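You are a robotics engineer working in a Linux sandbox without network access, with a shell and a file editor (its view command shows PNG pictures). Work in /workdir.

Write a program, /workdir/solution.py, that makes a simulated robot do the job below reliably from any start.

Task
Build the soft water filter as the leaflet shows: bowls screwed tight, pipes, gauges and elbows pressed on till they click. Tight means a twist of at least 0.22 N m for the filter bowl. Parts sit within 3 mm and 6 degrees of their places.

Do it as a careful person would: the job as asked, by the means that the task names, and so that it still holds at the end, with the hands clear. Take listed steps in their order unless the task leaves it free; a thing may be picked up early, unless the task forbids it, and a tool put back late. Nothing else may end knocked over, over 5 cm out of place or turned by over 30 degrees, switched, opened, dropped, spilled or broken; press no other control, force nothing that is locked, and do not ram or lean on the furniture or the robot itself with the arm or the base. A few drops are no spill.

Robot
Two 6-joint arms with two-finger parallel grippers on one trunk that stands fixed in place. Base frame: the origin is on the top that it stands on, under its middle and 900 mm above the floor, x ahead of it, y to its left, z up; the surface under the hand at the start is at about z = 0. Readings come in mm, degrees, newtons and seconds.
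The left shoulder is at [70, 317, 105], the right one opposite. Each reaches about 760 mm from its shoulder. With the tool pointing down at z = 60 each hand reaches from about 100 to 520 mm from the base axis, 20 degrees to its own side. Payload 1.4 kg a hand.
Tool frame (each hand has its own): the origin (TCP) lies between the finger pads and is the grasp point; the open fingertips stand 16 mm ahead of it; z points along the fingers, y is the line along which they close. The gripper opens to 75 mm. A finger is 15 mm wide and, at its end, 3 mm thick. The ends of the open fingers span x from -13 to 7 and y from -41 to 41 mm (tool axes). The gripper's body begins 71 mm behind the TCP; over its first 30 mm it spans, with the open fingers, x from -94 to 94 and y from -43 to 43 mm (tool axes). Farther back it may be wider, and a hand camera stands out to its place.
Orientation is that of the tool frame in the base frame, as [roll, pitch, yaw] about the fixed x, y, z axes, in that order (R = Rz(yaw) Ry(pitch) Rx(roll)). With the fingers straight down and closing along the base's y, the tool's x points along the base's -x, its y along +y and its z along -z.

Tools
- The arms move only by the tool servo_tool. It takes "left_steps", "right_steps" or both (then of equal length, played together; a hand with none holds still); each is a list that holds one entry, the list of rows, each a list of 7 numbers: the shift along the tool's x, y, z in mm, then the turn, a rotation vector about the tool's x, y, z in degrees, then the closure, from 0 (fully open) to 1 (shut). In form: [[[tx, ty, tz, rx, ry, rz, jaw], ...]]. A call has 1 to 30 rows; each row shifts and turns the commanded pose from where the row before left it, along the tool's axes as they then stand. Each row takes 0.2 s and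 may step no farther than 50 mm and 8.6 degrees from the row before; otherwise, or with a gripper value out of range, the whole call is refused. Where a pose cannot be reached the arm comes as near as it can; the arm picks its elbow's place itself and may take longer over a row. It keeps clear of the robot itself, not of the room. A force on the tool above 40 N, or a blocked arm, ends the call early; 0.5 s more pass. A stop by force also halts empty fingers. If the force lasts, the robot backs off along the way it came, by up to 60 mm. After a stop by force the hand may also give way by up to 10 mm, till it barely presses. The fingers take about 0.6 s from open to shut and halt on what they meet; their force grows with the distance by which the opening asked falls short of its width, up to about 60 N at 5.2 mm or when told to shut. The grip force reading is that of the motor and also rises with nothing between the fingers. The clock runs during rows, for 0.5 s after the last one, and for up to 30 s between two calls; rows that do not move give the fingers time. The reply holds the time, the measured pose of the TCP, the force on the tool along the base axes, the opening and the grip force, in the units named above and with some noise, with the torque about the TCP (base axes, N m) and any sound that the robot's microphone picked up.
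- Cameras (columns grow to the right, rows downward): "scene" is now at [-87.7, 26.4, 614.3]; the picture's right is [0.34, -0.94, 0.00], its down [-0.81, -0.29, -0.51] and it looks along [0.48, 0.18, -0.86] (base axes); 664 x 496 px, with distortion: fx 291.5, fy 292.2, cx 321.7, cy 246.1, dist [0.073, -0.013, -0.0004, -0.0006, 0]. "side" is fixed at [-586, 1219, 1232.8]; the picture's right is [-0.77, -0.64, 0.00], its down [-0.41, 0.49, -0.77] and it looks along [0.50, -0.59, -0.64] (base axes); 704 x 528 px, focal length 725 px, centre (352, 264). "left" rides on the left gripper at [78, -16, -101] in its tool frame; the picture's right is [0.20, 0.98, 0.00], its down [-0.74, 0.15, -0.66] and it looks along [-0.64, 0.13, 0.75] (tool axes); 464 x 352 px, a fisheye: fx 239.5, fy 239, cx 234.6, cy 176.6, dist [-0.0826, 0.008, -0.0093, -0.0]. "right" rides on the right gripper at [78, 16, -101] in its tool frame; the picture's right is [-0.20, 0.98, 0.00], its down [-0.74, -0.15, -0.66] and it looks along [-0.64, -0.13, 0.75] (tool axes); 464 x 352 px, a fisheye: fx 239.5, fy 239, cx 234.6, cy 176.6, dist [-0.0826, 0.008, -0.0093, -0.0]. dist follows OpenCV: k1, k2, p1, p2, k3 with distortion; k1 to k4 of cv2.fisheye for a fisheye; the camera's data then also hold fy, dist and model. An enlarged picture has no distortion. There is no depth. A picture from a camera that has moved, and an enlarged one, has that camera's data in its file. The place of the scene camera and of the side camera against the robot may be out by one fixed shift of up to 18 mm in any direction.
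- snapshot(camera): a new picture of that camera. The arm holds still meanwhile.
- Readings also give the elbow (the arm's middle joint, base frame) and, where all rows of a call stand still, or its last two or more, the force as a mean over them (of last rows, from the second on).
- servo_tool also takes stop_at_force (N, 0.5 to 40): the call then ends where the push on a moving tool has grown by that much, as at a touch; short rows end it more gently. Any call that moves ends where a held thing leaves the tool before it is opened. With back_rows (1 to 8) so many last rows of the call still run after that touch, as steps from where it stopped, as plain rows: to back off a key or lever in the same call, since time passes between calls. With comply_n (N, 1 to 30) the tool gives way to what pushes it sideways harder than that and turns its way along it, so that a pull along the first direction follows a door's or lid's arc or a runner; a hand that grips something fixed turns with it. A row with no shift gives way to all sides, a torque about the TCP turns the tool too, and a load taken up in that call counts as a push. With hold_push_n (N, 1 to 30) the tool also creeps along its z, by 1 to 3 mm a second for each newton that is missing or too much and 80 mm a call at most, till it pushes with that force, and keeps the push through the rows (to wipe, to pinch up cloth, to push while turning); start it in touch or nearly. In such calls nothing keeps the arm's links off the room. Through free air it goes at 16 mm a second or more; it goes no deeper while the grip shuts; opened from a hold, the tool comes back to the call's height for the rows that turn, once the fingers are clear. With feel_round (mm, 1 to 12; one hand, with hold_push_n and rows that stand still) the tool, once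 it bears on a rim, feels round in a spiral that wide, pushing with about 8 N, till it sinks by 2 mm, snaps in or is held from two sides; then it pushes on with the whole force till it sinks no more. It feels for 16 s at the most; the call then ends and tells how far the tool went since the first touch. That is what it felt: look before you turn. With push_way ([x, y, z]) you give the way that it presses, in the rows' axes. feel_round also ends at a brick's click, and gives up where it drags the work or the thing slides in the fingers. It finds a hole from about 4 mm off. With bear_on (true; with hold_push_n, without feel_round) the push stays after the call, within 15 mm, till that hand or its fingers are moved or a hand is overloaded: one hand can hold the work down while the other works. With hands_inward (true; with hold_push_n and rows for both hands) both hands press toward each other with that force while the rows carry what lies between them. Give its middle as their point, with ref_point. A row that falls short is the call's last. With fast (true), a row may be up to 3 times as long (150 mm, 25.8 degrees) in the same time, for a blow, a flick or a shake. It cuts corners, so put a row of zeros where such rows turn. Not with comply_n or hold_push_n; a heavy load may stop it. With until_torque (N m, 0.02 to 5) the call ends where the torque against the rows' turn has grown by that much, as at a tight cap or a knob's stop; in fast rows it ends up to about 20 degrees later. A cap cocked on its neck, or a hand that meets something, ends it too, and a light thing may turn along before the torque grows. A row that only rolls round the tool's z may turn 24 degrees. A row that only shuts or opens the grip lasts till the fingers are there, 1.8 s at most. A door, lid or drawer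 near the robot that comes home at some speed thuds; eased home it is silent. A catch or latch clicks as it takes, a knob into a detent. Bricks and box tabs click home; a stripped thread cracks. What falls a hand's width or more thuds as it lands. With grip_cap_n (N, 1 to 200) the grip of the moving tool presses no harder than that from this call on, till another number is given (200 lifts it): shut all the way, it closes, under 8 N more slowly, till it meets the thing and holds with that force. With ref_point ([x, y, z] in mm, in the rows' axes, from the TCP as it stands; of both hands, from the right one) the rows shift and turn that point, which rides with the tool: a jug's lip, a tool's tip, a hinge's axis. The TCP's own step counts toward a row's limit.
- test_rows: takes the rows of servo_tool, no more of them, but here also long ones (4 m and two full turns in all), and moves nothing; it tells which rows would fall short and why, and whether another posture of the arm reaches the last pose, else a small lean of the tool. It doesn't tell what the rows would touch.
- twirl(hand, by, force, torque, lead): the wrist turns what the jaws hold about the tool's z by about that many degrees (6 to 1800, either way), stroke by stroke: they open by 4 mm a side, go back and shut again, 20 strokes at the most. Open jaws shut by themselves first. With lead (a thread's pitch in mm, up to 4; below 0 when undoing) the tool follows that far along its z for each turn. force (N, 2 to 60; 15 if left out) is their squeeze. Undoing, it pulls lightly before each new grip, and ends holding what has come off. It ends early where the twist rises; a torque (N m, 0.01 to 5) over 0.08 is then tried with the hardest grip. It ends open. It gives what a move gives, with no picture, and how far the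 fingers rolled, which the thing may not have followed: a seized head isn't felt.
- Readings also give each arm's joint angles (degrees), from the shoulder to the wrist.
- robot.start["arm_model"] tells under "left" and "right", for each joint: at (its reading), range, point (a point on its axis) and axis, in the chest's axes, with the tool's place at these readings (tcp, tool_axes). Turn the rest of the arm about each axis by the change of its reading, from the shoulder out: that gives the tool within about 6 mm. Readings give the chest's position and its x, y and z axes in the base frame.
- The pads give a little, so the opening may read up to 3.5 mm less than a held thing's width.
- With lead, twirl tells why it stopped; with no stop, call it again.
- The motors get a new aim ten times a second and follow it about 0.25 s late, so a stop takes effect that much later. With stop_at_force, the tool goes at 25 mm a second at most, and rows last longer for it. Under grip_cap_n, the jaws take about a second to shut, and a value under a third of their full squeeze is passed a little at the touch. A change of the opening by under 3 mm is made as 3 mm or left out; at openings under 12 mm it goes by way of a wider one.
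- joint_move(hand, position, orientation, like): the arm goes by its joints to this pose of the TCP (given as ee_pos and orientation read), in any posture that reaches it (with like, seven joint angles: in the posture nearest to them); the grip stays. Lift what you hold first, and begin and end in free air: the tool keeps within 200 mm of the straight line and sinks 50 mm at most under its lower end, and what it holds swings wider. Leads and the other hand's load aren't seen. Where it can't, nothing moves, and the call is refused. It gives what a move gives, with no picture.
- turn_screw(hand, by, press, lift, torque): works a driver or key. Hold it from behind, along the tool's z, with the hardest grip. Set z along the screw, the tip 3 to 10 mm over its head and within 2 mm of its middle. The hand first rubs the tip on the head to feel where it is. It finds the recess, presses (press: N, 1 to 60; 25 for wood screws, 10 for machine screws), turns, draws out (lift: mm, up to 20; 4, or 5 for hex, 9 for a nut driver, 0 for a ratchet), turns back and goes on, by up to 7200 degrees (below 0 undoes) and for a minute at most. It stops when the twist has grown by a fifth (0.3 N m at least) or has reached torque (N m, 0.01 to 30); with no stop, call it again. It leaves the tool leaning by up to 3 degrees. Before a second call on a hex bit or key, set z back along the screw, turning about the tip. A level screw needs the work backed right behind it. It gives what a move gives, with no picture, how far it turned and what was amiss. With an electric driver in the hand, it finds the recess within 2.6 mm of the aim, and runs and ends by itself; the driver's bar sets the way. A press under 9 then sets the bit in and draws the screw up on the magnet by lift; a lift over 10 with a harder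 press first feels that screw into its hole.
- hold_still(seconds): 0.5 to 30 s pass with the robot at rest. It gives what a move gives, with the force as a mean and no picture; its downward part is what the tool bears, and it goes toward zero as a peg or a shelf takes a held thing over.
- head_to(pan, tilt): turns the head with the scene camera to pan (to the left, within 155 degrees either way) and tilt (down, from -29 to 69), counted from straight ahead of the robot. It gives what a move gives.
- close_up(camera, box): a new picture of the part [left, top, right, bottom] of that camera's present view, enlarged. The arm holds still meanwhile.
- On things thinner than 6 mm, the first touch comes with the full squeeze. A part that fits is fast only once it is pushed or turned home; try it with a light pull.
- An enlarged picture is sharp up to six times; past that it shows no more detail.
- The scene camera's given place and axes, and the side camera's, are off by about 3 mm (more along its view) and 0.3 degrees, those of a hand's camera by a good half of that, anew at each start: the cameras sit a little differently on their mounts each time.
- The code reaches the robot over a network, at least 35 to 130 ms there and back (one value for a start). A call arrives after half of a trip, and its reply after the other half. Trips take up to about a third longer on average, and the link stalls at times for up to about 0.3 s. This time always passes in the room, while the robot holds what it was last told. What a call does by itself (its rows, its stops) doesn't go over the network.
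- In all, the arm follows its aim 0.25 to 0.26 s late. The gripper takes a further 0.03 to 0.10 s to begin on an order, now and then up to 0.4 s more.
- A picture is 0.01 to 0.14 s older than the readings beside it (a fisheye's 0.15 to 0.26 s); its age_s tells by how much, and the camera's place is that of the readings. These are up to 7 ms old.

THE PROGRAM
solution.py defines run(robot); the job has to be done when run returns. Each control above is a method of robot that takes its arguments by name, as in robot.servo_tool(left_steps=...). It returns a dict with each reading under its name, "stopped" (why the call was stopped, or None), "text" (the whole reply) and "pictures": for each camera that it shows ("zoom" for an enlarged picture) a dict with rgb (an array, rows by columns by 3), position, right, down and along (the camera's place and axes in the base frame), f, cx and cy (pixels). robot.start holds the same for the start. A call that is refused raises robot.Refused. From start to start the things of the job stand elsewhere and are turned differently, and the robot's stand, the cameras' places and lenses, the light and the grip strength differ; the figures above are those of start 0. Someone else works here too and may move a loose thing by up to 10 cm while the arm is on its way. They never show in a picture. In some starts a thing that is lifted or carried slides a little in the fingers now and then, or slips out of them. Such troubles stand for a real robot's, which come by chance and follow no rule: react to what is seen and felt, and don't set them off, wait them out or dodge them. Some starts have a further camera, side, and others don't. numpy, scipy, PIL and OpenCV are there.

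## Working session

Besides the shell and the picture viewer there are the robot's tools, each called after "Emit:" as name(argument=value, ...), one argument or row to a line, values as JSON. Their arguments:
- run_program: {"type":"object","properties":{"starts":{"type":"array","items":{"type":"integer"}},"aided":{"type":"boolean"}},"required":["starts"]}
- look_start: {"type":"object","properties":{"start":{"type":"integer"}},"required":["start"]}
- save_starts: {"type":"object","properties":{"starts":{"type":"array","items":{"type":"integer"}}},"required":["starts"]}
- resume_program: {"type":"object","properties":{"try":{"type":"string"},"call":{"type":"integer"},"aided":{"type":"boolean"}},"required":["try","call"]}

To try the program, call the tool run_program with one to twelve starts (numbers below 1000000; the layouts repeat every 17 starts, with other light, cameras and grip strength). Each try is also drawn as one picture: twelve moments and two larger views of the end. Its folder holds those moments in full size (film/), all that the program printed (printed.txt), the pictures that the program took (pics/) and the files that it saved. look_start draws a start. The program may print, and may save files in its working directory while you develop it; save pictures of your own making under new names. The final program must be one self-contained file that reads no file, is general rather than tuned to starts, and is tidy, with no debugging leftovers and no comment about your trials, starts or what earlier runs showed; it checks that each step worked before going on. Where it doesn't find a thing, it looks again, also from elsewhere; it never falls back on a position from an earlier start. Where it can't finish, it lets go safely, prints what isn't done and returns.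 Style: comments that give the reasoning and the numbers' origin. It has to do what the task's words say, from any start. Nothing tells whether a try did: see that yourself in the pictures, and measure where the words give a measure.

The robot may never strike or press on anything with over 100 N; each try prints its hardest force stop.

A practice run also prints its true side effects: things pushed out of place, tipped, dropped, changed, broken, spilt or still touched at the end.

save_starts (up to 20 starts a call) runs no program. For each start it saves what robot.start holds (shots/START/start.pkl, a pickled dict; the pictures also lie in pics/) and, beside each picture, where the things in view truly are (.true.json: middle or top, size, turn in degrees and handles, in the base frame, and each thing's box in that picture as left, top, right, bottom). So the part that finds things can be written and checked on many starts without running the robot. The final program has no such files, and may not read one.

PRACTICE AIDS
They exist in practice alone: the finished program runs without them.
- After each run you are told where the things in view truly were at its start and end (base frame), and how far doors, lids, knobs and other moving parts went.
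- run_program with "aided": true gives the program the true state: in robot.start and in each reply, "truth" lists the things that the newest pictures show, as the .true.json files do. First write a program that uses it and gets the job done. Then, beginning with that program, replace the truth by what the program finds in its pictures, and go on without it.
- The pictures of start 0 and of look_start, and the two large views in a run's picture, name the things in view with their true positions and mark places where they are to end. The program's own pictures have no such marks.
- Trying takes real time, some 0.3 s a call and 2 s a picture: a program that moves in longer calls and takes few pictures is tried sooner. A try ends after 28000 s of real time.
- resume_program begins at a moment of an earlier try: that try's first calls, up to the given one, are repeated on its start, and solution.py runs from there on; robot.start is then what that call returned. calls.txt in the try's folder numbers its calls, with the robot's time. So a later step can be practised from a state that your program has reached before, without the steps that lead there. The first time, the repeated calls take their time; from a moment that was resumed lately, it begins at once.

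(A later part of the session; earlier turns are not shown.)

```bash
cd /workdir && cat dev/src/a_head.py dev/src/b_shapes.py
```

```text
"""Builds the soft water filter in the order of its leaflet.

Lengths are in mm, angles in degrees, forces in N and torques in N m.
"""
import itertools

import cv2
import numpy as np
from scipy.spatial import ConvexHull

# ---------------------------------------------------------------------------
# Poses (4 x 4 matrices)
# ---------------------------------------------------------------------------

X_AXIS, Y_AXIS, UP = np.eye(3)
RAD = np.pi / 180


def turn(vector):
    """The rotation matrix of a rotation vector."""
    return cv2.Rodrigues(np.asarray(vector, float) * RAD)[0]


def angle_vector(rotation):
    """The rotation vector of a rotation matrix."""
    return cv2.Rodrigues(np.ascontiguousarray(rotation))[0].ravel() / RAD


def pose(place=(0, 0, 0), rotation=None):
    result = np.eye(4)
    result[:3, 3] = place
    if rotation is not None:
        result[:3, :3] = rotation
    return result


def inverse(frame):
    return pose(-frame[:3, :3].T @ frame[:3, 3], frame[:3, :3].T)


def apply(frame, points):
    return np.asarray(points, float) @ frame[:3, :3].T + frame[:3, 3]


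def nudged(frame, step):
    """The frame shifted by step[:3] and turned about its origin by step[3:], in outer axes."""
    return pose(frame[:3, 3] + step[:3], turn(step[3:]) @ frame[:3, :3])


def difference(frame, start):
    """The step that nudges start into frame."""
    return np.r_[frame[:3, 3] - start[:3, 3], angle_vector(frame[:3, :3] @ start[:3, :3].T)]


def raised(frame, height):
    return pose(frame[:3, 3] + height * UP, frame[:3, :3])


def unit(vectors):
    return vectors / (np.linalg.norm(vectors, axis=-1, keepdims=True) + 1e-12)


def heading(vector):
    return np.arctan2(vector[1], vector[0]) / RAD


def tilt(frame):
    """The angle between the frame's z and the vertical."""
    return np.arccos(np.clip(frame[2, 2], -1, 1)) / RAD


def lever(arm):
    """Carries a step of a rigid body from one point to another that lies `arm` away."""
    result = np.eye(6)
    result[:3, 3:] = np.cross(np.eye(3), arm).T * RAD
    return result


def spread(shift, height, lean, spin):
    """The covariance of a pose: sideways, upward, tilt and turn about the vertical."""
    return np.diag(np.square([shift, shift, height, lean, lean, spin], dtype=float))


# ---------------------------------------------------------------------------
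# Shapes. Sizes were measured on enlarged pictures of the kit and the gripper.
# ---------------------------------------------------------------------------

class Solid:
    """A convex body, for telling what is hidden and what is in the way."""

    def __init__(self, points):
        self.points = np.asarray(points, float)
        self.hull = ConvexHull(self.points)
        planes = np.unique(self.hull.equations.round(4), axis=0)
        self.normals, self.offsets = planes[:, :3].T, planes[:, 3]

    def skin(self, spacing=5.0):
        """Points along the body's edges."""
        ends = self.points[self.hull.simplices[:, [[0, 1], [1, 2], [2, 0]]].reshape(-1, 2)]
        points = np.vstack([np.linspace(a, b, int(np.linalg.norm(b - a) / spacing) + 2) for a, b in ends])
        return points[np.unique((points // spacing), axis=0, return_index=True)[1]]

    def distance(self, points):
        """Never more than the true distance; negative inside."""
        return (points @ self.normals + self.offsets).max(-1)

    def hides(self, eye, points, margin):
        """Which lines of sight pass through the body, grown by the margin."""
        near = eye @ self.normals + self.offsets - margin
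        fall = near - (points @ self.normals + self.offsets - margin)
        fall[np.abs(fall) < 1e-9] = 1e-9
        crossing = near / fall
        enters = np.where(fall > 0, crossing, 0).max(-1)
        return enters < np.where(fall < 0, crossing, 1).min(-1).clip(max=1)


def circle(count):
    angles = np.linspace(0, 2 * np.pi, count, endpoint=False)
    return np.c_[np.cos(angles), np.sin(angles), 0 * angles]


def box(x, y, z):
    return Solid(list(itertools.product(x, y, z)))


def drum(profile, frame=np.eye(4)):
    """The convex body that (radius, height) pairs sweep about the frame's z."""
    return Solid(apply(frame, np.vstack([r * circle(20) + z * UP for r, z in profile])))


def edges(points, along, outward, colour):
    """Edge samples, one a row: place, direction, the side away from `colour`, its number."""
    rows = np.empty((len(points), 10))
    rows[:, :3], rows[:, 3:6], rows[:, 6:9] = points, along, outward
    rows[:, 9] = list(COLOURS).index(colour)
    return rows


class Lathe:
    """A turned surface. The profile runs up its outside as (radius, height, colour from here on).

    A change of colour shows as an edge even where it is not on the outline.
    """

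    def __init__(self, profile, frame=np.eye(4), count=48, closed=False):
        self.frame, self.count, self.closed = frame, count, closed
        self.corners = np.array([corner[:2] for corner in profile], float)
        self.colours = [corner[2] for corner in profile]
        runs = np.roll(self.corners, -1, 0) - self.corners
        self.lengths, self.runs = np.linalg.norm(runs, axis=1), unit(runs)
        self.faces = len(profile) - (not closed)

    def outline(self, eye):
        """The edges seen from the eye, before asking what hides them."""
        eye = apply(inverse(self.frame), eye)
        radial, rows = circle(self.count), []
        around = np.cross(UP, radial)
        for i in range(self.faces):
            (r, z), (dr, dz), colour = self.corners[i], self.runs[i], self.colours[i]
            if dz > 0.3 and self.lengths[i] > 2:
                # Where the line of sight grazes this cone.
                cosine = (r + dr * (eye[2] - z) / dz) / (np.hypot(*eye[:2]) + 1e-9)
                count = int(np.clip(self.lengths[i] * self.count / 60, 2, 20))
                runs = (np.arange(count)[:, None] + 0.5) * self.lengths[i] / count
                for side in (-1, 1) if abs(cosine) < 1 else ():
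                    angle = heading(eye) * RAD + side * np.arccos(cosine)
                    out = np.array([np.cos(angle), np.sin(angle), 0])
                    along = dr * out + dz * UP
                    rows.append(edges(r * out + z * UP + runs * along, along, out, colour))
            if r == 0 or not (i or self.closed):
                continue
            # The rim between this face and the one before it.
            (br, bz), before = self.runs[i - 1], self.colours[i - 1]
            points = r * radial + z * UP
            lower, upper = bz * radial - br * UP, dz * radial - dr * UP
            sees_lower = ((eye - points) * lower).sum(1) > 0
            sees_upper = ((eye - points) * upper).sum(1) > 0
            convex = br * dz - bz * dr > 1e-6
            onward = (br + dr) * radial + (bz + dz) * UP
            for chosen, outward, inside in (
                    (sees_lower & ~sees_upper & convex, lower + upper, before),
                    (sees_upper & ~sees_lower & convex, lower + upper, colour),
                    (sees_lower & sees_upper & (before != colour), -onward, colour)):
                rows.append(edges(points[chosen], around[chosen], outward[chosen], inside))
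        rows = np.vstack(rows)
        rows[:, :9] = (rows[:, :9].reshape(-1, 3) @ self.frame[:3, :3].T).reshape(-1, 9)
        rows[:, :3] += self.frame[:3, 3]
        return rows


class Shape:
    """A part: its origin is the middle of its mouth, with z up when it is fitted.

    core: points that show the part's colour from wherever they are seen.
    period: the turn about z after which it looks the same, 0 if it is round.
    """

    def __init__(self, colour, lathes, solids, core, period=0, opaque=True):
        self.colour, self.lathes, self.solids, self.core = colour, lathes, solids, core
        self.period, self.opaque = period, opaque
        self.skin = np.vstack([solid.skin() for solid in solids])
        self.corners = np.vstack([solid.points for solid in solids])
        self.height = self.corners[:, 2].max()
        self.middle = self.height / 2 * UP
        self.radius = np.linalg.norm(self.corners - self.middle, axis=1).max()

    def outline(self, eye):
        rows = np.vstack([lathe.outline(eye) for lathe in self.lathes])
        for solid in self.solids if self.opaque else ():
            rows = rows[~solid.hides(eye, rows[:, :3], -0.25)]
        return rows


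def tube(radius, low, high, chamfer, colour):
    """The profile of a chamfered cylinder."""
    return [(0, low, colour), (radius - chamfer, low, colour), (radius, low + chamfer, colour),
            (radius, high - chamfer, colour), (radius - chamfer, high, colour), (0, high, colour)]


def body(profile, frame=np.eye(4)):
    return drum([corner[:2] for corner in profile if corner[0]], frame)


def hoops(radius, heights, count=6):
    return np.vstack([radius * circle(count) + z * UP for z in heights])


def make_ring():
    section = [(25.6, 0), (27.8, 0), (28.9, 1.1), (28.9, 3.9), (27.8, 5), (25.6, 5), (24.5, 3.9), (24.5, 1.1)]
    lathe = Lathe([(*corner, "red") for corner in section], count=64, closed=True)
    return Shape("red", [lathe], [drum([(29, 0), (29, 5)])], hoops(26.7, [2.5], 24), opaque=False)


def make_cartridge(colour):
    foot, head = tube(18.95, 0, 5, 1, colour), tube(18.95, 70, 75, 1, colour)
    side = [(18.4, 5, colour), (18.4, 70, colour)]
    return Shape(colour, [Lathe(foot[:4]), Lathe(side), Lathe(head[2:])],
                 [body(tube(18.5, 0, 75, 0.8, colour))], hoops(14, [4, 26, 49, 71]))


def make_bowl():
    collar = [(0, 0, "navy"), (27.9, 0, "navy"), (28.3, 0.4, "navy"), (28.3, 11.5, "navy")]
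    glass = [(27.5, 11.5, "glass"), (27.5, 79, "glass")]
    cap = [(0, 79.2, "navy"), (28, 79.2, "navy"), (28, 88, "navy"), (24, 92, "navy"), (0, 92, "navy")]
    return Shape("navy", [Lathe(collar), Lathe(glass), Lathe(cap)],
                 [body(collar), body(glass), body(cap)], np.vstack([hoops(23, [86], 12), hoops(10, [86])]))


def make_gauge():
    socket, case = tube(8.9, 0, 16, 0.6, "brass"), tube(16.9, 20, 36, 1.5, "steel")
    case.insert(5, (14.85, 36, "white"))
    return Shape("white", [Lathe(socket[:4]), Lathe(case)],
                 [drum([(9, 0), (9, 20)]), body(case)], np.vstack([hoops(11, [36], 12), hoops(5, [36])]))


def make_link():
    post, bar = tube(8.95, 0, 32, 0.9, "grey"), tube(6.5, -8, 8, 0, "grey")
    pieces = [(post, pose((0, -16, 0))), (post, pose((0, 16, 0))),
              (bar[2:4], pose((0, 0, 24), turn((-90, 0, 0))))]
    core = np.vstack([hoops(6, [4, 16, 28], 4) + y * Y_AXIS for y in (-16, 16)] + [hoops(4, [24], 4)])
    return Shape("grey", [Lathe(*piece) for piece in pieces], [body(*piece) for piece in pieces],
                 core, period=180)


def make_elbow(colour):
    """The spout points along y."""
    pieces = [(tube(8.95, 0, 34, 1, colour), np.eye(4)),
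              (tube(5.45, 7, 24, 0.5, colour)[2:], pose((0, 0, 25), turn((-90, 0, 0))))]
    core = np.vstack([hoops(6, [4, 16, 30], 4)] + [hoops(2, [25], 3) + y * Y_AXIS for y in (15, 20)])
    return Shape(colour, [Lathe(*piece) for piece in pieces], [body(*piece) for piece in pieces],
                 core, period=360)


class BlockShape:
    """The origin is the middle of the top; x points to the necks and y to the inlet."""

    colour = "white"
    THICKNESS, FILLET = 28, 5.2
    NECKS = [np.array([32., y, 0]) for y in (90, 0, -90)]  # sediment, carbon, resin
    NECK_HEIGHT, SPIGOT_HEIGHT = 13, 24
    NIPPLES = [np.array([-46., y, 0]) for y in (140, 98, 60, 28, -28, -60, -98, -140)]
    NIPPLE_HEIGHT = 13.6

    def __init__(self):
        nipple = [(3.9, 0, "brass"), (3.9, self.NIPPLE_HEIGHT - 1.4, "brass"),
                  (2.5, self.NIPPLE_HEIGHT, "brass"), (0, self.NIPPLE_HEIGHT, "brass")]
        self.lathes = [Lathe([(5, 0, "white")] + nipple, pose(at), 20) for at in self.NIPPLES]
        self.slab = box((-70, 70), (-160, 160), (-self.THICKNESS, 0))
        self.studs = [body(nipple, pose(at)) for at in self.NIPPLES]
        for at in self.NECKS:
            self.studs += [drum([(23.5, 0), (23.5, self.NECK_HEIGHT)], pose(at)),
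                           drum([(5, 0), (5, self.SPIGOT_HEIGHT)], pose(at))]
        self.solids = [self.slab] + self.studs
        self.skin = np.vstack([solid.skin() for solid in self.solids])
        self.core = np.array(list(itertools.product((-60, -28, 60), range(-148, 149, 37), [0])), float)
        rows, radial = [], circle(24)
        for neck in self.NECKS:
            label = np.array([-7.8, neck[1], 0])
            for side in (-1, 1):
                rows.append(edges(label + side * 5.45 * X_AXIS + np.outer(range(-24, 25, 4), Y_AXIS),
                                  Y_AXIS, -side * X_AXIS, "white"))
                rows.append(edges(label + side * 25.9 * Y_AXIS + np.outer(range(-4, 5, 2), X_AXIS),
                                  X_AXIS, -side * Y_AXIS, "white"))
            rows.append(edges(neck + 20.35 * radial + self.NECK_HEIGHT * UP,
                              np.cross(UP, radial), -radial, "white"))
        self.marks = np.vstack(rows)

    def outline(self, eye):
        rows = [self.marks] + [lathe.outline(eye) for lathe in self.lathes]
        for out, along, half, length in ((X_AXIS, Y_AXIS, 70, 150), (Y_AXIS, X_AXIS, 160, 60)):
            for outward in (out, -out):
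                # The line of sight grazes the rounded edge, unless it sees the side below.
                axis = outward * (half - self.FILLET) - self.FILLET * UP
                normal = unit(np.cross(along, axis - eye))
                normal *= np.sign(normal @ outward)
                if normal[2] > 0.05:
                    runs = np.outer(range(-length, length + 1, 6), along)
                    rows.append(edges(axis + self.FILLET * normal + runs, along, normal, "white"))
        rows = np.vstack(rows)
        for solid in self.studs:
            rows = rows[~solid.hides(eye, rows[:, :3], -0.25)]
        return rows


class Fingertips:
    """The outline of the open fingers as their own camera sees them, in tool axes."""

    def __init__(self):
        back, rows = np.arange(1.5, 24, 1.5), []  # distances from the tip
        for mirror in np.array([(1, 1, 1), (1, -1, 1)]):
            inner = np.c_[-3 - 1.05 * back + 0.009 * back ** 2, 37.5 + 0 * back, 16 - back]
            outer = np.c_[7.5 + 0 * back, 39.87 + 0.18 * back, 16 - back]
            tip = np.array([(7, y, 15.7) for y in (38.2, 38.5, 38.8, 39.1)])
            rows += [edges(inner * mirror, (1, 0, 1), (-1, 0, 1), "black"),
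                     edges(outer * mirror, mirror * (0, -0.18, 1), mirror * Y_AXIS, "black"),
                     edges(tip * mirror, Y_AXIS, UP, "black")]
        self.rows = np.vstack(rows)

    def outline(self, _eye):
        return self.rows


# A finger's cross-sections: (z, x of its back, x of its front, its thickness), in tool axes.
FINGER = [(16, -3, 7, 3), (-4, -23, 8, 7), (-24, -42, 9, 14), (-44, -70, 10, 23), (-62, -94, 11, 28)]
FINGER_SOLIDS = [Solid([(x, y, z) for z, back, front, thickness in pair
                        for x in (back, front) for y in (0, thickness)])
                 for pair in zip(FINGER, FINGER[1:])]
# The palm, the wrist's barrel, and the camera on its stalk, which stands to either side.
BODY_SOLIDS = [box((-94, 12), (-45, 45), (-100, -60)), box((-78, -10), (-34, 34), (-240, -100)),
               box((-10, 70), (-24, 24), (-135, -105)), box((62, 96), (-32, 32), (-126, -88))]


def finger_frames(tool, opening):
    return [tool @ pose((0, side * opening / 2, 0), np.diag([1., side, 1])) for side in (1, -1)]


def hand_solids(tool, opening):
    """The gripper as (pose, solids) pairs."""
    return [(frame, FINGER_SOLIDS) for frame in finger_frames(tool, opening)] + [(tool, BODY_SOLIDS)]


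def finger_solids(tool, opening):
    """What the hand's own camera sees of the gripper."""
    return hand_solids(tool, opening)[:2] + [(tool, BODY_SOLIDS[:1])]
```

```bash
cd /workdir && cat dev/src/c_vision.py
```

```text
# ---------------------------------------------------------------------------
# Vision: fitting a shape's outline to pictures
# ---------------------------------------------------------------------------

# Colours once the block is balanced to grey: the middle and half the range of log(R/G),
# the same of log(B/G), and the least and the most brightness (0 to 255).
COLOURS = {
    "red": (1.0, 0.3, -0.3, 0.2, 25, 255),
    "orange": (0.53, 0.15, -0.76, 0.28, 45, 255),
    "brass": (0.38, 0.2, -0.6, 0.35, 20, 255),
    "green": (-0.7, 0.35, -0.64, 0.25, 25, 255),
    "blue": (-0.52, 0.35, 0.57, 0.2, 35, 255),
    "navy": (-0.33, 0.22, 0.33, 0.15, 12, 110),
    "glass": (0, 0.2, 0, 0.25, 30, 190),
    "white": (0.02, 0.07, -0.03, 0.09, 110, 255),
    "grey": (0, 0.05, 0.02, 0.07, 40, 160),
    "black": (0.02, 0.12, -0.01, 0.12, 0, 45),
    "board": (0.2, 0.13, -0.22, 0.17, 15, 170),
    "steel": (0.12, 0.2, -0.15, 0.25, 35, 255),
}


def likeness(rgb, colour):
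    """How well pixels match a colour, from 0 to 1."""
    red, red_range, blue, blue_range, least, most = COLOURS[colour]
    logs = np.log(np.maximum(rgb, 0) + 8)  # the 8 calms the noise of dark pixels
    level = np.log(np.maximum(rgb, 0).mean(-1) + 8)
    dim = np.maximum(np.log(least + 8) - level, level - np.log(most + 8)).clip(min=0)
    off = (((logs[..., 0] - logs[..., 1] - red) / red_range) ** 2
           + ((logs[..., 2] - logs[..., 1] - blue) / blue_range) ** 2 + (dim / 0.15) ** 2)
    return 1 / (1 + (off / 2) ** 2)


def sample(image, pixels):
    """Reads an image at a two-dimensional array of pixel positions."""
    pixels = pixels.astype(np.float32)
    return cv2.remap(image, pixels[..., 0], pixels[..., 1], cv2.INTER_LINEAR,
                     borderMode=cv2.BORDER_REPLICATE)


def camera_pose(picture):
    """The camera's pose as the robot reports it (its axes come rounded)."""
    left, _, right = np.linalg.svd(np.array([picture[k] for k in ("right", "down", "along")]).T)
    return pose(picture["position"], left @ right)


class View:
    """A picture together with the best estimate of its camera's pose."""

    def __init__(self, picture, frame, balance=1.0):
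        self.picture, self.frame = picture, frame
        self.image = cv2.GaussianBlur((picture["rgb"] * balance).astype(np.float32), (0, 0), 0.8)
        self.size = np.array(self.image.shape[1::-1])

    def project(self, points):
        data = self.picture
        x, y, z = np.moveaxis(apply(inverse(self.frame), points), -1, 0)
        if data.get("model") == "fisheye":
            radius = np.hypot(x, y) + 1e-9
            angle = np.arctan2(radius, z).clip(max=1.35)  # the polynomial folds back further out
            scale = angle * np.polyval([*data["dist"][::-1], 1], angle ** 2) / radius
            x, y = x * scale, y * scale
        else:
            x, y = x / np.maximum(z, 1), y / np.maximum(z, 1)
            if "dist" in data:
                k1, k2, p1, p2, k3 = data["dist"]
                square = np.minimum(x * x + y * y, 3)
                scale = 1 + square * (k1 + square * (k2 + square * k3))
                x, y = (x * scale + 2 * p1 * x * y + p2 * (square + 2 * x * x),
                        y * scale + 2 * p2 * x * y + p1 * (square + 2 * y * y))
        pixels = np.stack([data["f"] * x + data["cx"], data.get("fy", data["f"]) * y + data["cy"]], -1)
        return pixels - 0.5  # the camera's data count from the first pixel's corner

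    def shows(self, points, border=4):
        pixels = self.project(points)
        ahead = unit(points - self.frame[:3, 3]) @ self.frame[:3, 2]
        # The fisheye's image circle ends 60 degrees off its axis.
        return ((pixels > border) & (pixels < self.size - border)).all(-1) & (ahead > 0.52)


def hidden(eye, points, bodies, margin=1.5):
    """Which points lie behind any of the (pose, solids) pairs."""
    result = np.zeros(len(points), bool)
    for frame, solids in bodies:
        back = np.linalg.inv(frame)
        local_eye, local = apply(back, eye), apply(back, points)
        for solid in solids:
            result |= solid.hides(local_eye, local, margin)
    return result


class Outline:
    """A shape's visible edge samples in one view, and how they move with its pose."""

    def __init__(self, view, frame, rows):
        rows = rows[view.shows(apply(frame, rows[:, :3]))]
        self.view, self.rows, self.colours = view, rows, rows[:, 9].astype(int)
        points = apply(frame, rows[:, :3])
        self.pixels = view.project(points)
        slope = np.stack([view.project(points + 0.1 * axis) - self.pixels for axis in np.eye(3)], -1) * 10
        along = np.einsum("nij,nj->ni", slope, rows[:, 3:6] @ frame[:3, :3].T)
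        outward = np.einsum("nij,nj->ni", slope, rows[:, 6:9] @ frame[:3, :3].T)
        normals = unit(along[:, ::-1] * (-1, 1))
        self.normals = normals * np.sign((normals * outward).sum(1, keepdims=True))
        self.scale = np.linalg.norm(slope, axis=(1, 2)) / np.sqrt(2)  # pixels per mm
        self.motion = np.concatenate([slope, np.cross((points - frame[:3, 3])[:, None], slope) * RAD], -1)

    def match(self, rgb):
        """The likeness of readings (one row a sample) to each sample's own colour."""
        result = np.zeros(rgb.shape[:-1])
        for number in np.unique(self.colours):
            chosen = self.colours == number
            result[chosen] = likeness(rgb[chosen], list(COLOURS)[number])
        return result

    def rough_step(self, covariance):
        """The step within the covariance that best lays the outline over edges of its colours.

        Each sample scores a grid of shifts once; thousands of poses then cost one look-up each.
        """
        view, half = self.view, 16
        drift = np.sqrt(np.einsum("nij,jk,nik->n", self.motion, covariance, self.motion) / 2)
        cell = max(1.0, 3 * np.median(drift) / half)
        image = cv2.GaussianBlur(view.image, (0, 0), 0.6 * cell)
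        grid = np.stack(np.meshgrid(*[np.arange(-half, half + 1)] * 2, indexing="ij"), -1).reshape(-1, 2)
        keep = slice(None, None, len(self.pixels) // 250 + 1)
        part = self.subset(keep)
        places = part.pixels[:, None] + cell * grid
        across = max(2, 1.5 * cell) * part.normals[:, None]
        inner, outer = sample(image, places - across), sample(image, places + across)
        contrast = np.linalg.norm(inner - outer, axis=-1)
        inside, outside = part.match(inner), part.match(outer)
        scores = contrast / (contrast + 25) * (0.3 + 0.7 * inside) + 0.5 * (inside - outside)
        root, random = np.linalg.cholesky(covariance), np.random.default_rng(0)
        motion = part.motion @ root / cell
        tries, rows = random.normal(0, 1.3, (3000, 6)), np.arange(len(scores))
        for width in (0.5, 0.3, 0.2, 0.1, 0.05):
            cells = np.rint(np.tensordot(tries, motion, (1, 2))).astype(int).clip(-half, half) + half
            merit = scores[rows, cells[..., 0] * (2 * half + 1) + cells[..., 1]].mean(1)
            best = tries[np.argsort(0.004 * (tries ** 2).sum(1) - merit)[:15]]
            tries = np.vstack([best, np.repeat(best, 60, 0) + random.normal(0, width, (900, 6))])
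        return root @ best[0]

    def subset(self, chosen):
        part = object.__new__(Outline)
        part.__dict__ = {name: value if name == "view" else value[chosen]
                         for name, value in self.__dict__.items()}
        return part

    def nearest_edges(self, reach):
        """For each sample the best edge within reach (mm): offset (pixels), weight, colour match."""
        reach = np.maximum(reach * self.scale, 1.6)[:, None]
        half = 2 * int(reach.max() + 4)
        offsets = np.arange(-half, half + 1) / 2
        rgb = sample(self.view.image, self.pixels[:, None] + offsets[:, None] * self.normals[:, None])
        contrast = np.linalg.norm(np.roll(rgb, 2, 1) - np.roll(rgb, -2, 1), axis=-1)
        inside = np.roll(self.match(rgb), 5, 1)
        before, after = np.roll(contrast, 1, 1), np.roll(contrast, -1, 1)
        peak = (contrast >= before) & (contrast > after) & (np.abs(offsets) <= reach)
        # A contrast of 6 levels over two pixels is the least that stands out from the grain.
        merit = peak * (contrast > 6) * contrast / (contrast + 20) * (0.3 + 0.7 * inside)
        best = (np.arange(len(rgb)), (merit * np.exp(-(offsets / reach) ** 2)).argmax(1))
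        bend = np.minimum(before - 2 * contrast + after, -1e-6)[best]
        offset = offsets[best[1]] + 0.5 * np.clip((before - after)[best] / (2 * bend), -0.5, 0.5)
        return offset, np.minimum(1, 2 * merit[best]), inside[:, half]


class Fit:
    """A shape's pose in pictures taken from one place, given a guess and its covariance.

    frame, covariance: the result. information: what the pictures alone tell.
    support: the share of the visible outline that lies on edges; colour: that has its colour;
    seen: the share of the outline that is visible at all.
    """

    def __init__(self, views, shape, guess, covariance, bodies=(), rough=True):
        self.views, self.shape, self.bodies = views, shape, bodies
        self.frame, self.covariance, self.information = guess, covariance, np.zeros((6, 6))
        self.support = self.colour = self.seen = self.quality = self.count = 0
        outlines = self.outlines()
        if not outlines:
            return
        if rough:
            self.frame = nudged(guess, outlines[0].rough_step(covariance))
        for reach in (3, 2, 1.2, 0.8, 0.6):
            outlines = self.outlines()
            if not outlines:
                return
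            offset, weight, colour = np.hstack([line.nearest_edges(reach) for line in outlines])
            motion = np.vstack([np.einsum("ni,nij->nj", line.normals, line.motion) for line in outlines])
            scale = np.concatenate([line.scale for line in outlines])
            # An edge is placed to 0.3 pixels, the model to 0.1 mm. Neighbours err alike, so all
            # the samples together count as no more than 40. Blur can also swell the whole outline,
            # which would pass for nearness: that swelling is a seventh unknown.
            noise = np.hypot(0.3, 0.1 * scale)
            motion = np.c_[motion, 0.5 * noise]
            prior = np.eye(7)
            prior[:6, :6] = np.linalg.inv(covariance)
            trust = weight * min(1, 40 / len(weight)) / noise ** 2
            strayed, step = np.r_[difference(self.frame, guess), 0], np.zeros(7)
            for width in np.array([0.6, 0.4, 0.25, 0.25]) * reach:
                share = trust / (1 + ((offset - motion @ step) / np.maximum(width * scale, noise)) ** 2) ** 2
                normal = motion.T * share @ motion + prior
                step = np.linalg.solve(normal, motion.T * share @ offset - prior @ strayed)
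            self.frame = nudged(self.frame, step[:6])
        self.covariance = np.linalg.inv(normal)[:6, :6]
        self.information = np.linalg.inv(self.covariance) - prior[:6, :6]
        on_edge = (weight > 0.15) & (np.abs(offset - motion @ step) < np.maximum(0.9, 0.35 * scale))
        self.support, self.colour, self.count = on_edge.mean(), colour.mean(), on_edge.sum()
        self.quality = self.support * (0.3 + 0.7 * self.colour) * min(1, self.seen / 0.5)

    def outlines(self):
        eye = self.views[0].frame[:3, 3]
        rows = self.shape.outline(apply(inverse(self.frame), eye))
        visible = rows[~hidden(eye, apply(self.frame, rows[:, :3]), self.bodies)]
        outlines = [Outline(view, self.frame, visible) for view in self.views]
        self.seen = max(len(line.rows) for line in outlines) / len(rows)
        return [line for line in outlines if len(line.rows) >= 12]


class Ground:
    """A view laid onto level planes, so that a shape's colour can be sought everywhere at once."""

    def __init__(self, view, low, high, cell=2.0):
        self.view, self.cell, self.pixels, self.layers = view, cell, {}, {}
        self.grid = np.stack(np.meshgrid(np.arange(low[0], high[0], cell), np.arange(low[1], high[1], cell),
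                                         [0], indexing="ij"), -1)[:, :, 0]
        self.image = cv2.GaussianBlur(view.image, (0, 0), 0.8)
        self.matches = {}

    def layer(self, height, colour):
        """The likeness to a colour of what is seen in line with each cell."""
        height = 3 * round(height / 3)
        if height not in self.pixels:
            points = self.grid + height * UP
            self.pixels[height] = self.view.project(points).astype(np.float32), self.view.shows(points, 1)
        if colour not in self.matches:
            self.matches[colour] = likeness(self.image, colour).astype(np.float32)
        if (height, colour) not in self.layers:
            pixels, shown = self.pixels[height]
            self.layers[height, colour] = sample(self.matches[colour], pixels) * shown
        return self.layers[height, colour]

    def spots(self, shape, rests, size):
        """Poses at which the shape's core has its colour and the surroundings don't, best first.

        rests: its possible poses at x = y = 0. size: the width of the surroundings.
        """
        best, which = np.zeros(self.grid.shape[:2], np.float32), np.zeros(self.grid.shape[:2], int)
        for number, rest in enumerate(rests):
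            score = sum(np.roll(self.layer(z, shape.colour), (-round(x / self.cell), -round(y / self.cell)), (0, 1))
                        for x, y, z in apply(rest, shape.core)) / len(shape.core)
            score = cv2.blur(score, (3, 3)) - 0.8 * cv2.blur(score, (int(size / self.cell),) * 2)
            which[score > best] = number
            best = np.maximum(best, score)
        apart = np.ones((int(size / self.cell / 4) * 2 + 1,) * 2)
        cells = np.argwhere((best == cv2.dilate(best, apart)) & (best > 0.22))
        cells = sorted(map(tuple, cells), key=lambda cell: -best[cell])
        return [pose(self.grid[cell]) @ rests[which[cell]] for cell in cells]


SHAPES = {
    "ring": make_ring(),
    "sediment cartridge": make_cartridge("white"),
    "carbon cartridge": make_cartridge("black"),
    "resin cartridge": make_cartridge("orange"),
    "bowl": make_bowl(),
    "link pipe": make_link(),
    "gauge": make_gauge(),
    "inlet elbow": make_elbow("blue"),
    "outlet elbow": make_elbow("green"),
}
BLOCK, FINGERTIPS = BlockShape(), Fingertips()
```

```bash
cd /workdir && cat dev/src/d_arm.py
```

```text
# ---------------------------------------------------------------------------
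# The arms
# ---------------------------------------------------------------------------

class Trouble(Exception):
    """A step did not go as meant; the caller may look again and repeat it."""


def hand_pose(place, yaw, pitch):
    """Fingers down, leaning by pitch toward the heading yaw; the camera is on the near side."""
    return pose(place, turn(yaw * UP) @ turn(-pitch * Y_AXIS) @ np.diag([-1., 1, -1]))


class Arm:
    """One arm: its kinematics, how its readings err, and its motion.

    The readings are up to 6 degrees off, so a Kalman filter learns from the hand camera's views
    of the block: six joint offsets, the sag of three joints, the place of the base, and a rest
    that only holds near the posture in which it was seen.
    """

    JOINTS = [0, 1, 3, 4, 5, 6]  # the third of the seven readings is a placeholder
    OFFSETS, SAG, BASE, REST = slice(0, 6), slice(6, 9), slice(9, 15), slice(15, 24)
    PRIOR = np.array([1.5, 1.5, 1.5, 2.5, 2.5, 2.5, 0.15, 0.2, 1, 12, 12, 12, 0.4, 0.4, 0.1,
                      0.1, 0.1, 0.1, 0.15, 0.15, 0.15, 0.4, 0.4, 0.4])
    # From pressing on the block: N m per degree, and the degrees that friction holds a joint back.
    STIFFNESS = np.array([1.4, 1.4, 1.4, 0.175, 0.175, 0.175])
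    FRICTION = np.array([0.26, 0.52, 0.56, 0.44, 0.42, 0.36])
    FULL_OPENING = 75.0

    def __init__(self, robot, side):
        self.robot, self.side = robot, side
        model, chest = robot.start["arm_model"][side], np.array(robot.start["chest position"])
        self.rest_joints = np.array(model["at"])[self.JOINTS]
        self.limits = np.array(model["range"])[self.JOINTS]
        self.limits[2, 0] = max(self.limits[2, 0], 20)  # a straighter elbow is hard to steer
        self.pivots = np.array(model["point"])[self.JOINTS] + chest
        self.axes = unit(np.array(model["axis"])[self.JOINTS])
        left, _, right = np.linalg.svd(np.array(model["tool_axes"]).T)
        self.rest_tool = pose(model["tcp"] + chest, left @ right)
        self.base = self.pivots[0] * (1, 1, 0)
        self.lens = robot.start["pictures"][side]
        self.read_mount = self.mount = inverse(self.rest_tool) @ camera_pose(self.lens)
        self.errors, self.covariance = np.zeros(len(self.PRIOR)), np.diag(self.PRIOR ** 2)
        self.joints, self.lag = self.rest_joints, np.zeros(6)  # lag: commanded less read angles
        self.opening, self.balance, self.clicks = self.FULL_OPENING, np.ones(3), 0
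        self.reading = robot.start
        self.part = self.held = None  # what the fingers hold, and its pose in the tool's frame

    # ----- kinematics

    def chain(self, joints):
        """The tool's pose, and the joints' pivots and axes."""
        frame, pivots, axes = np.eye(4), [], []
        for pivot, axis, angle in zip(self.pivots, self.axes, joints - self.rest_joints):
            pivots.append(apply(frame, pivot))
            axes.append(frame[:3, :3] @ axis)
            rotation = turn(axis * angle)
            frame = frame @ pose(pivot - rotation @ pivot, rotation)
        return frame @ self.rest_tool, np.array(pivots), np.array(axes)

    @staticmethod
    def jacobian(point, pivots, axes):
        return np.vstack([np.cross(axes, point - pivots).T * RAD, axes.T])

    def loads(self, joints):
        """Rough gravity torques; the filter learns their scale."""
        tool, pivots, axes = self.chain(joints)
        centres = np.array([pivots[1:3].mean(0), pivots[2:4].mean(0), pivots[3], pivots[4],
                            apply(tool, (-40, 0, -110))])
        weights = np.outer([0.009, 0.009, 0.004, 0.004, 0.007], -UP)  # N, scaled from mm to m
        return np.array([np.cross(centres[j - 1:] - pivots[j], weights[j - 1:]).sum(0) @ axes[j]
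                         for j in (1, 2, 3)])

    def corrections(self, joints):
        """What to add to the read angles, and the frame in which the arm then stands."""
        rest, base = self.errors[self.REST], self.errors[self.BASE]
        angles = self.errors[self.OFFSETS] + rest[:6]
        angles[1:4] += self.errors[self.SAG] * self.loads(joints)
        return angles, nudged(pose(self.base), base + np.r_[rest[6:], 0, 0, 0]) @ pose(-self.base)

    def tool_at(self, joints):
        angles, stand = self.corrections(joints)
        return stand @ self.chain(joints + angles)[0]

    @property
    def tool(self):
        """Where the tool truly is, as far as is known."""
        return self.tool_at(self.joints)

    def nearest(self, goal, seed=None, firmness=4.0, margin=0.0):
        """The readings within the joints' limits that bring the tool nearest to the goal.

        A degree of its turn counts as `firmness` mm.
        """
        if seed is None:  # a bent arm that faces the goal
            seed = np.array([0, 15, 90, 60, 90, 0.])
            facing = heading(self.chain(seed)[0][:3, 3] - self.base)
            seed[0] = (heading(goal[:3, 3] - self.base) - facing) * self.axes[0, 2]
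        low, high = self.limits[:, 0] + margin, self.limits[:, 1] - margin
        joints, weights = seed.clip(low, high), np.repeat([1, firmness], 3)
        for _ in range(2):
            angles, stand = self.corrections(joints)
            aim = inverse(stand) @ goal
            for _ in range(15):
                tool, pivots, axes = self.chain(joints + angles)
                miss = difference(aim, tool) * weights
                slope = self.jacobian(tool[:3, 3], pivots, axes) * weights[:, None]
                for _ in range(3):
                    step = np.linalg.solve(slope.T @ slope + 0.002 * np.eye(6), slope.T @ miss)
                    stuck = ((joints <= low) & (step < 0)) | ((joints >= high) & (step > 0))
                    if not stuck.any():
                        break
                    slope[:, stuck] = 0
                joints = (joints + step * 30 / max(30, np.abs(step).max())).clip(low, high)
                if np.abs(step).max() < 0.05:
                    break
        return joints

    def room(self, joints):
        """Degrees to the nearest joint limit."""
        return np.minimum(joints - self.limits[:, 0], self.limits[:, 1] - joints).min()

    def solve(self, goal, seed=None):
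        """The readings at which the tool is truly at the goal, or None."""
        joints = self.nearest(goal, seed)
        return joints if np.abs(difference(goal, self.tool_at(joints))).max() < 0.5 else None

    def stretch(self, joints, force, point):
        """How far to aim past the joints' angles to push down with a force at a point of the tool."""
        tool, pivots, axes = self.chain(joints)
        return -force * 1e-3 / RAD * self.jacobian(apply(tool, point), pivots, axes)[2] / self.STIFFNESS

    # ----- what the camera teaches

    def sensitivity(self, point):
        """How the hand's pose about a point depends on each error."""
        angles, stand = self.corrections(self.joints)
        _, pivots, axes = self.chain(self.joints + angles)
        slope = self.jacobian(point, apply(stand, pivots), axes @ stand[:3, :3].T)
        return np.hstack([slope, slope[:, 1:4] * self.loads(self.joints), lever(point - self.base),
                          slope, np.eye(6)[:, :3]])

    def doubt(self, point):
        """The covariance of the hand's pose about a point."""
        slope = self.sensitivity(point)
        return slope @ self.covariance @ slope.T

    def learn(self, fit, true_frame):
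        """Corrects the errors by a fit of something whose true pose is known."""
        slope = self.sensitivity(true_frame[:3, 3])
        doubt = slope @ self.covariance @ slope.T
        gain = self.covariance @ slope.T @ np.linalg.inv(doubt)
        self.errors = self.errors + gain @ difference(true_frame, fit.frame)
        left = np.linalg.inv(np.linalg.inv(doubt) + fit.information)
        self.covariance = self.covariance - gain @ (doubt - left) @ gain.T

    def take_reading(self, tool, joints):
        """Sharpens joint readings (to 0.1 degree) by the tool's pose (to 0.1 mm)."""
        guess, pivots, axes = self.chain(joints)
        weights = np.array([0.5, 0.5, 0.5, 1, 1, 1])
        slope = self.jacobian(guess[:3, 3], pivots, axes) * weights[:, None]
        joints = joints + np.linalg.solve(slope.T @ slope + 0.3 * np.eye(6),
                                          slope.T @ (difference(tool, guess) * weights))
        moved = joints - self.joints
        keep = np.ones(len(self.errors))
        keep[self.REST] = np.exp(-np.abs(moved).max() / 15 - 0.02)
        self.errors = self.errors * keep
        self.covariance = self.covariance * np.outer(keep, keep) + np.diag((1 - keep ** 2) * self.PRIOR ** 2)
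        self.joints, self.lag = joints, self.lag - moved

    def picture(self, points=None, border=0.0):
        """A picture from the hand: the whole view, or enlarged to just hold the points."""
        picture = take_picture(self.robot, self.side, View(self.lens, self.tool @ self.mount), points, border)
        self.take_reading(camera_pose(picture) @ inverse(self.read_mount), self.joints)
        return picture

    def views(self, pictures):
        return [View(picture, self.tool @ self.mount, self.balance) for picture in pictures]

    def find_mount(self):
        """Corrects the camera's given place, some 2 mm off, by the open fingers."""
        view = View(self.picture(apply(self.tool, FINGERTIPS.rows[:, :3]), 10), self.read_mount)
        fit = Fit([view], FINGERTIPS, np.eye(4), spread(2, 2.5, 0.05, 0.05))
        trace("  mount", fit.frame[:3, 3], fit)
        if fit.support > 0.6:
            self.mount = inverse(fit.frame) @ self.read_mount

    # ----- motion

    @property
    def width(self):
        return self.reading[self.side + "_width"]

    @property
    def twist(self):
        """The torque on the tool about the vertical."""
        return self.reading[self.side + "_wrist_torque"][2]

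    def send(self, rows, **options):
        reply = self.robot.servo_tool(**{self.side + "_steps": [rows]}, **options)
        roll, pitch, yaw = reply[self.side + "_orientation"]
        rotation = turn(yaw * UP) @ turn(pitch * Y_AXIS) @ turn(roll * X_AXIS)
        self.reading = reply
        self.clicks += "click" in reply["text"]
        self.take_reading(pose(reply[self.side + "_ee_pos"], rotation),
                          np.array(reply[self.side + "_joint angles"])[self.JOINTS])
        if reply["stopped"] or "out of reach" in reply["text"]:
            self.lag = np.zeros(6)  # the robot has set its aim anew
            raise Trouble(f"the {self.side} arm was stopped: {reply['stopped'] or 'out of reach'}")

    def command(self, aims, pause=0):
        """Plays commanded joint angles, one set a row, and then rests for some rows."""
        closure = 1 - self.opening / self.FULL_OPENING
        aims = list(aims) + [aims[-1]] * pause
        for first in range(0, len(aims), 30):
            batch = [self.joints + self.lag] + aims[first:first + 30]
            frames = [self.chain(aim)[0] for aim in batch]
            steps = [inverse(before) @ after for before, after in zip(frames, frames[1:])]
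            self.lag = batch[-1] - self.joints
            self.send([[*step[:3, 3].tolist(), *angle_vector(step[:3, :3]).tolist(), closure] for step in steps])

    def follow(self, path, speed=25.0, stretch=0.0, pause=2):
        """Moves along a list of joint readings, at most `speed` mm a row, easing in and out.

        Each joint is aimed past its goal by its friction, and by the stretch of a push.
        The pause lets the arm settle, since a picture is up to 0.26 s old.
        """
        path = np.array([self.joints, *path])
        frames = [self.chain(joints)[0] for joints in path]
        steps = np.array([difference(after, before) for before, after in zip(frames, frames[1:])])
        sizes = np.maximum(np.linalg.norm(steps[:, :3], axis=1), 5 * np.linalg.norm(steps[:, 3:], axis=1))
        marks = np.r_[0, np.cumsum(sizes + 1e-6)]
        strain = self.lag - self.lag.clip(-self.FRICTION, self.FRICTION)
        count = int(np.ceil(1.5 * marks[-1] / speed + np.abs(stretch - strain).max() / 2))
        shares = np.linspace(0, 1, count + 1)
        shares = shares ** 2 * (3 - 2 * shares)
        goals = np.array([np.interp(shares * marks[-1], marks, column) for column in path.T]).T
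        drag, aims = np.zeros(6), []
        for share, before, goal in zip(shares[1:], goals, goals[1:]):
            # A joint stops within 0.15 degrees of its goal, so one that is within 0.1 is left at rest.
            drag = (drag + (goal - before) / 0.1).clip(-1, 1)
            aims.append(goal + drag * self.FRICTION + (1 - share) * strain + share * stretch)
        self.command(np.clip(aims, self.limits[:, 0], self.limits[:, 1]), pause)

    def line(self, goal):
        """Joint readings along the straight way to a pose, as far as the limits let the arm follow."""
        step = difference(goal, self.tool)
        count = int(max(np.linalg.norm(step[:3]) / 12, np.linalg.norm(step[3:]) / 5)) + 1
        path = [self.joints]
        for number in range(1, count + 1):
            path.append(self.nearest(nudged(self.tool, step * number / count), path[-1], 1, 0.7))
        return path[1:]

    def move(self, goal, speed=20.0, force=0.0):
        """One straight move, ending in a downward push along the axis of what is held."""
        path = self.line(goal)
        point = np.zeros(3) if self.held is None else self.held[:3, 3]
        self.follow(path, speed, self.stretch(path[-1], force, point))

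    def settle(self, goal, tolerance=0.7, tries=5):
        """Moves to a pose, and corrects till the mouth of what is held is over its place."""
        point = np.eye(4) if self.held is None else self.held
        for _ in range(tries):
            self.move(goal, 12)
            miss = difference(goal @ point, self.tool @ point)
            if np.linalg.norm(miss * (1, 1, 0.5, 0.4, 0.4, 0.4)) < tolerance:
                break
        if np.linalg.norm(miss[:3]) > 5:
            raise Trouble(f"the {self.side} hand does not get to its place")

    def set_fingers(self, opening, force=200):
        self.opening = float(np.clip(opening, 0, self.FULL_OPENING))
        row = [0.] * 6 + [1 - self.opening / self.FULL_OPENING]
        self.send([row] * 4, grip_cap_n=force)


def take_picture(robot, camera, whole, points=None, border=0.0):
    """A snapshot, or a close-up of the points and a border (mm); `whole` is the camera's view."""
    if points is None:
        return robot.snapshot(camera=camera)["pictures"][camera]
    pixels = whole.project(points)
    scale = whole.picture["f"] / np.linalg.norm(points - whole.frame[:3, 3], axis=1).min()
    low, high = pixels.min(0) - border * scale, pixels.max(0) + border * scale
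    half = np.maximum(high - low, whole.size.max() / 6) / 2  # no sharper beyond six times
    middle = ((low + high) / 2).clip(20, whole.size - 20)
    corners = np.r_[(middle - half).clip(min=0), (middle + half).clip(max=whole.size)]
    return robot.close_up(camera=camera, box=corners.round().astype(int).tolist())["pictures"]["zoom"]
```

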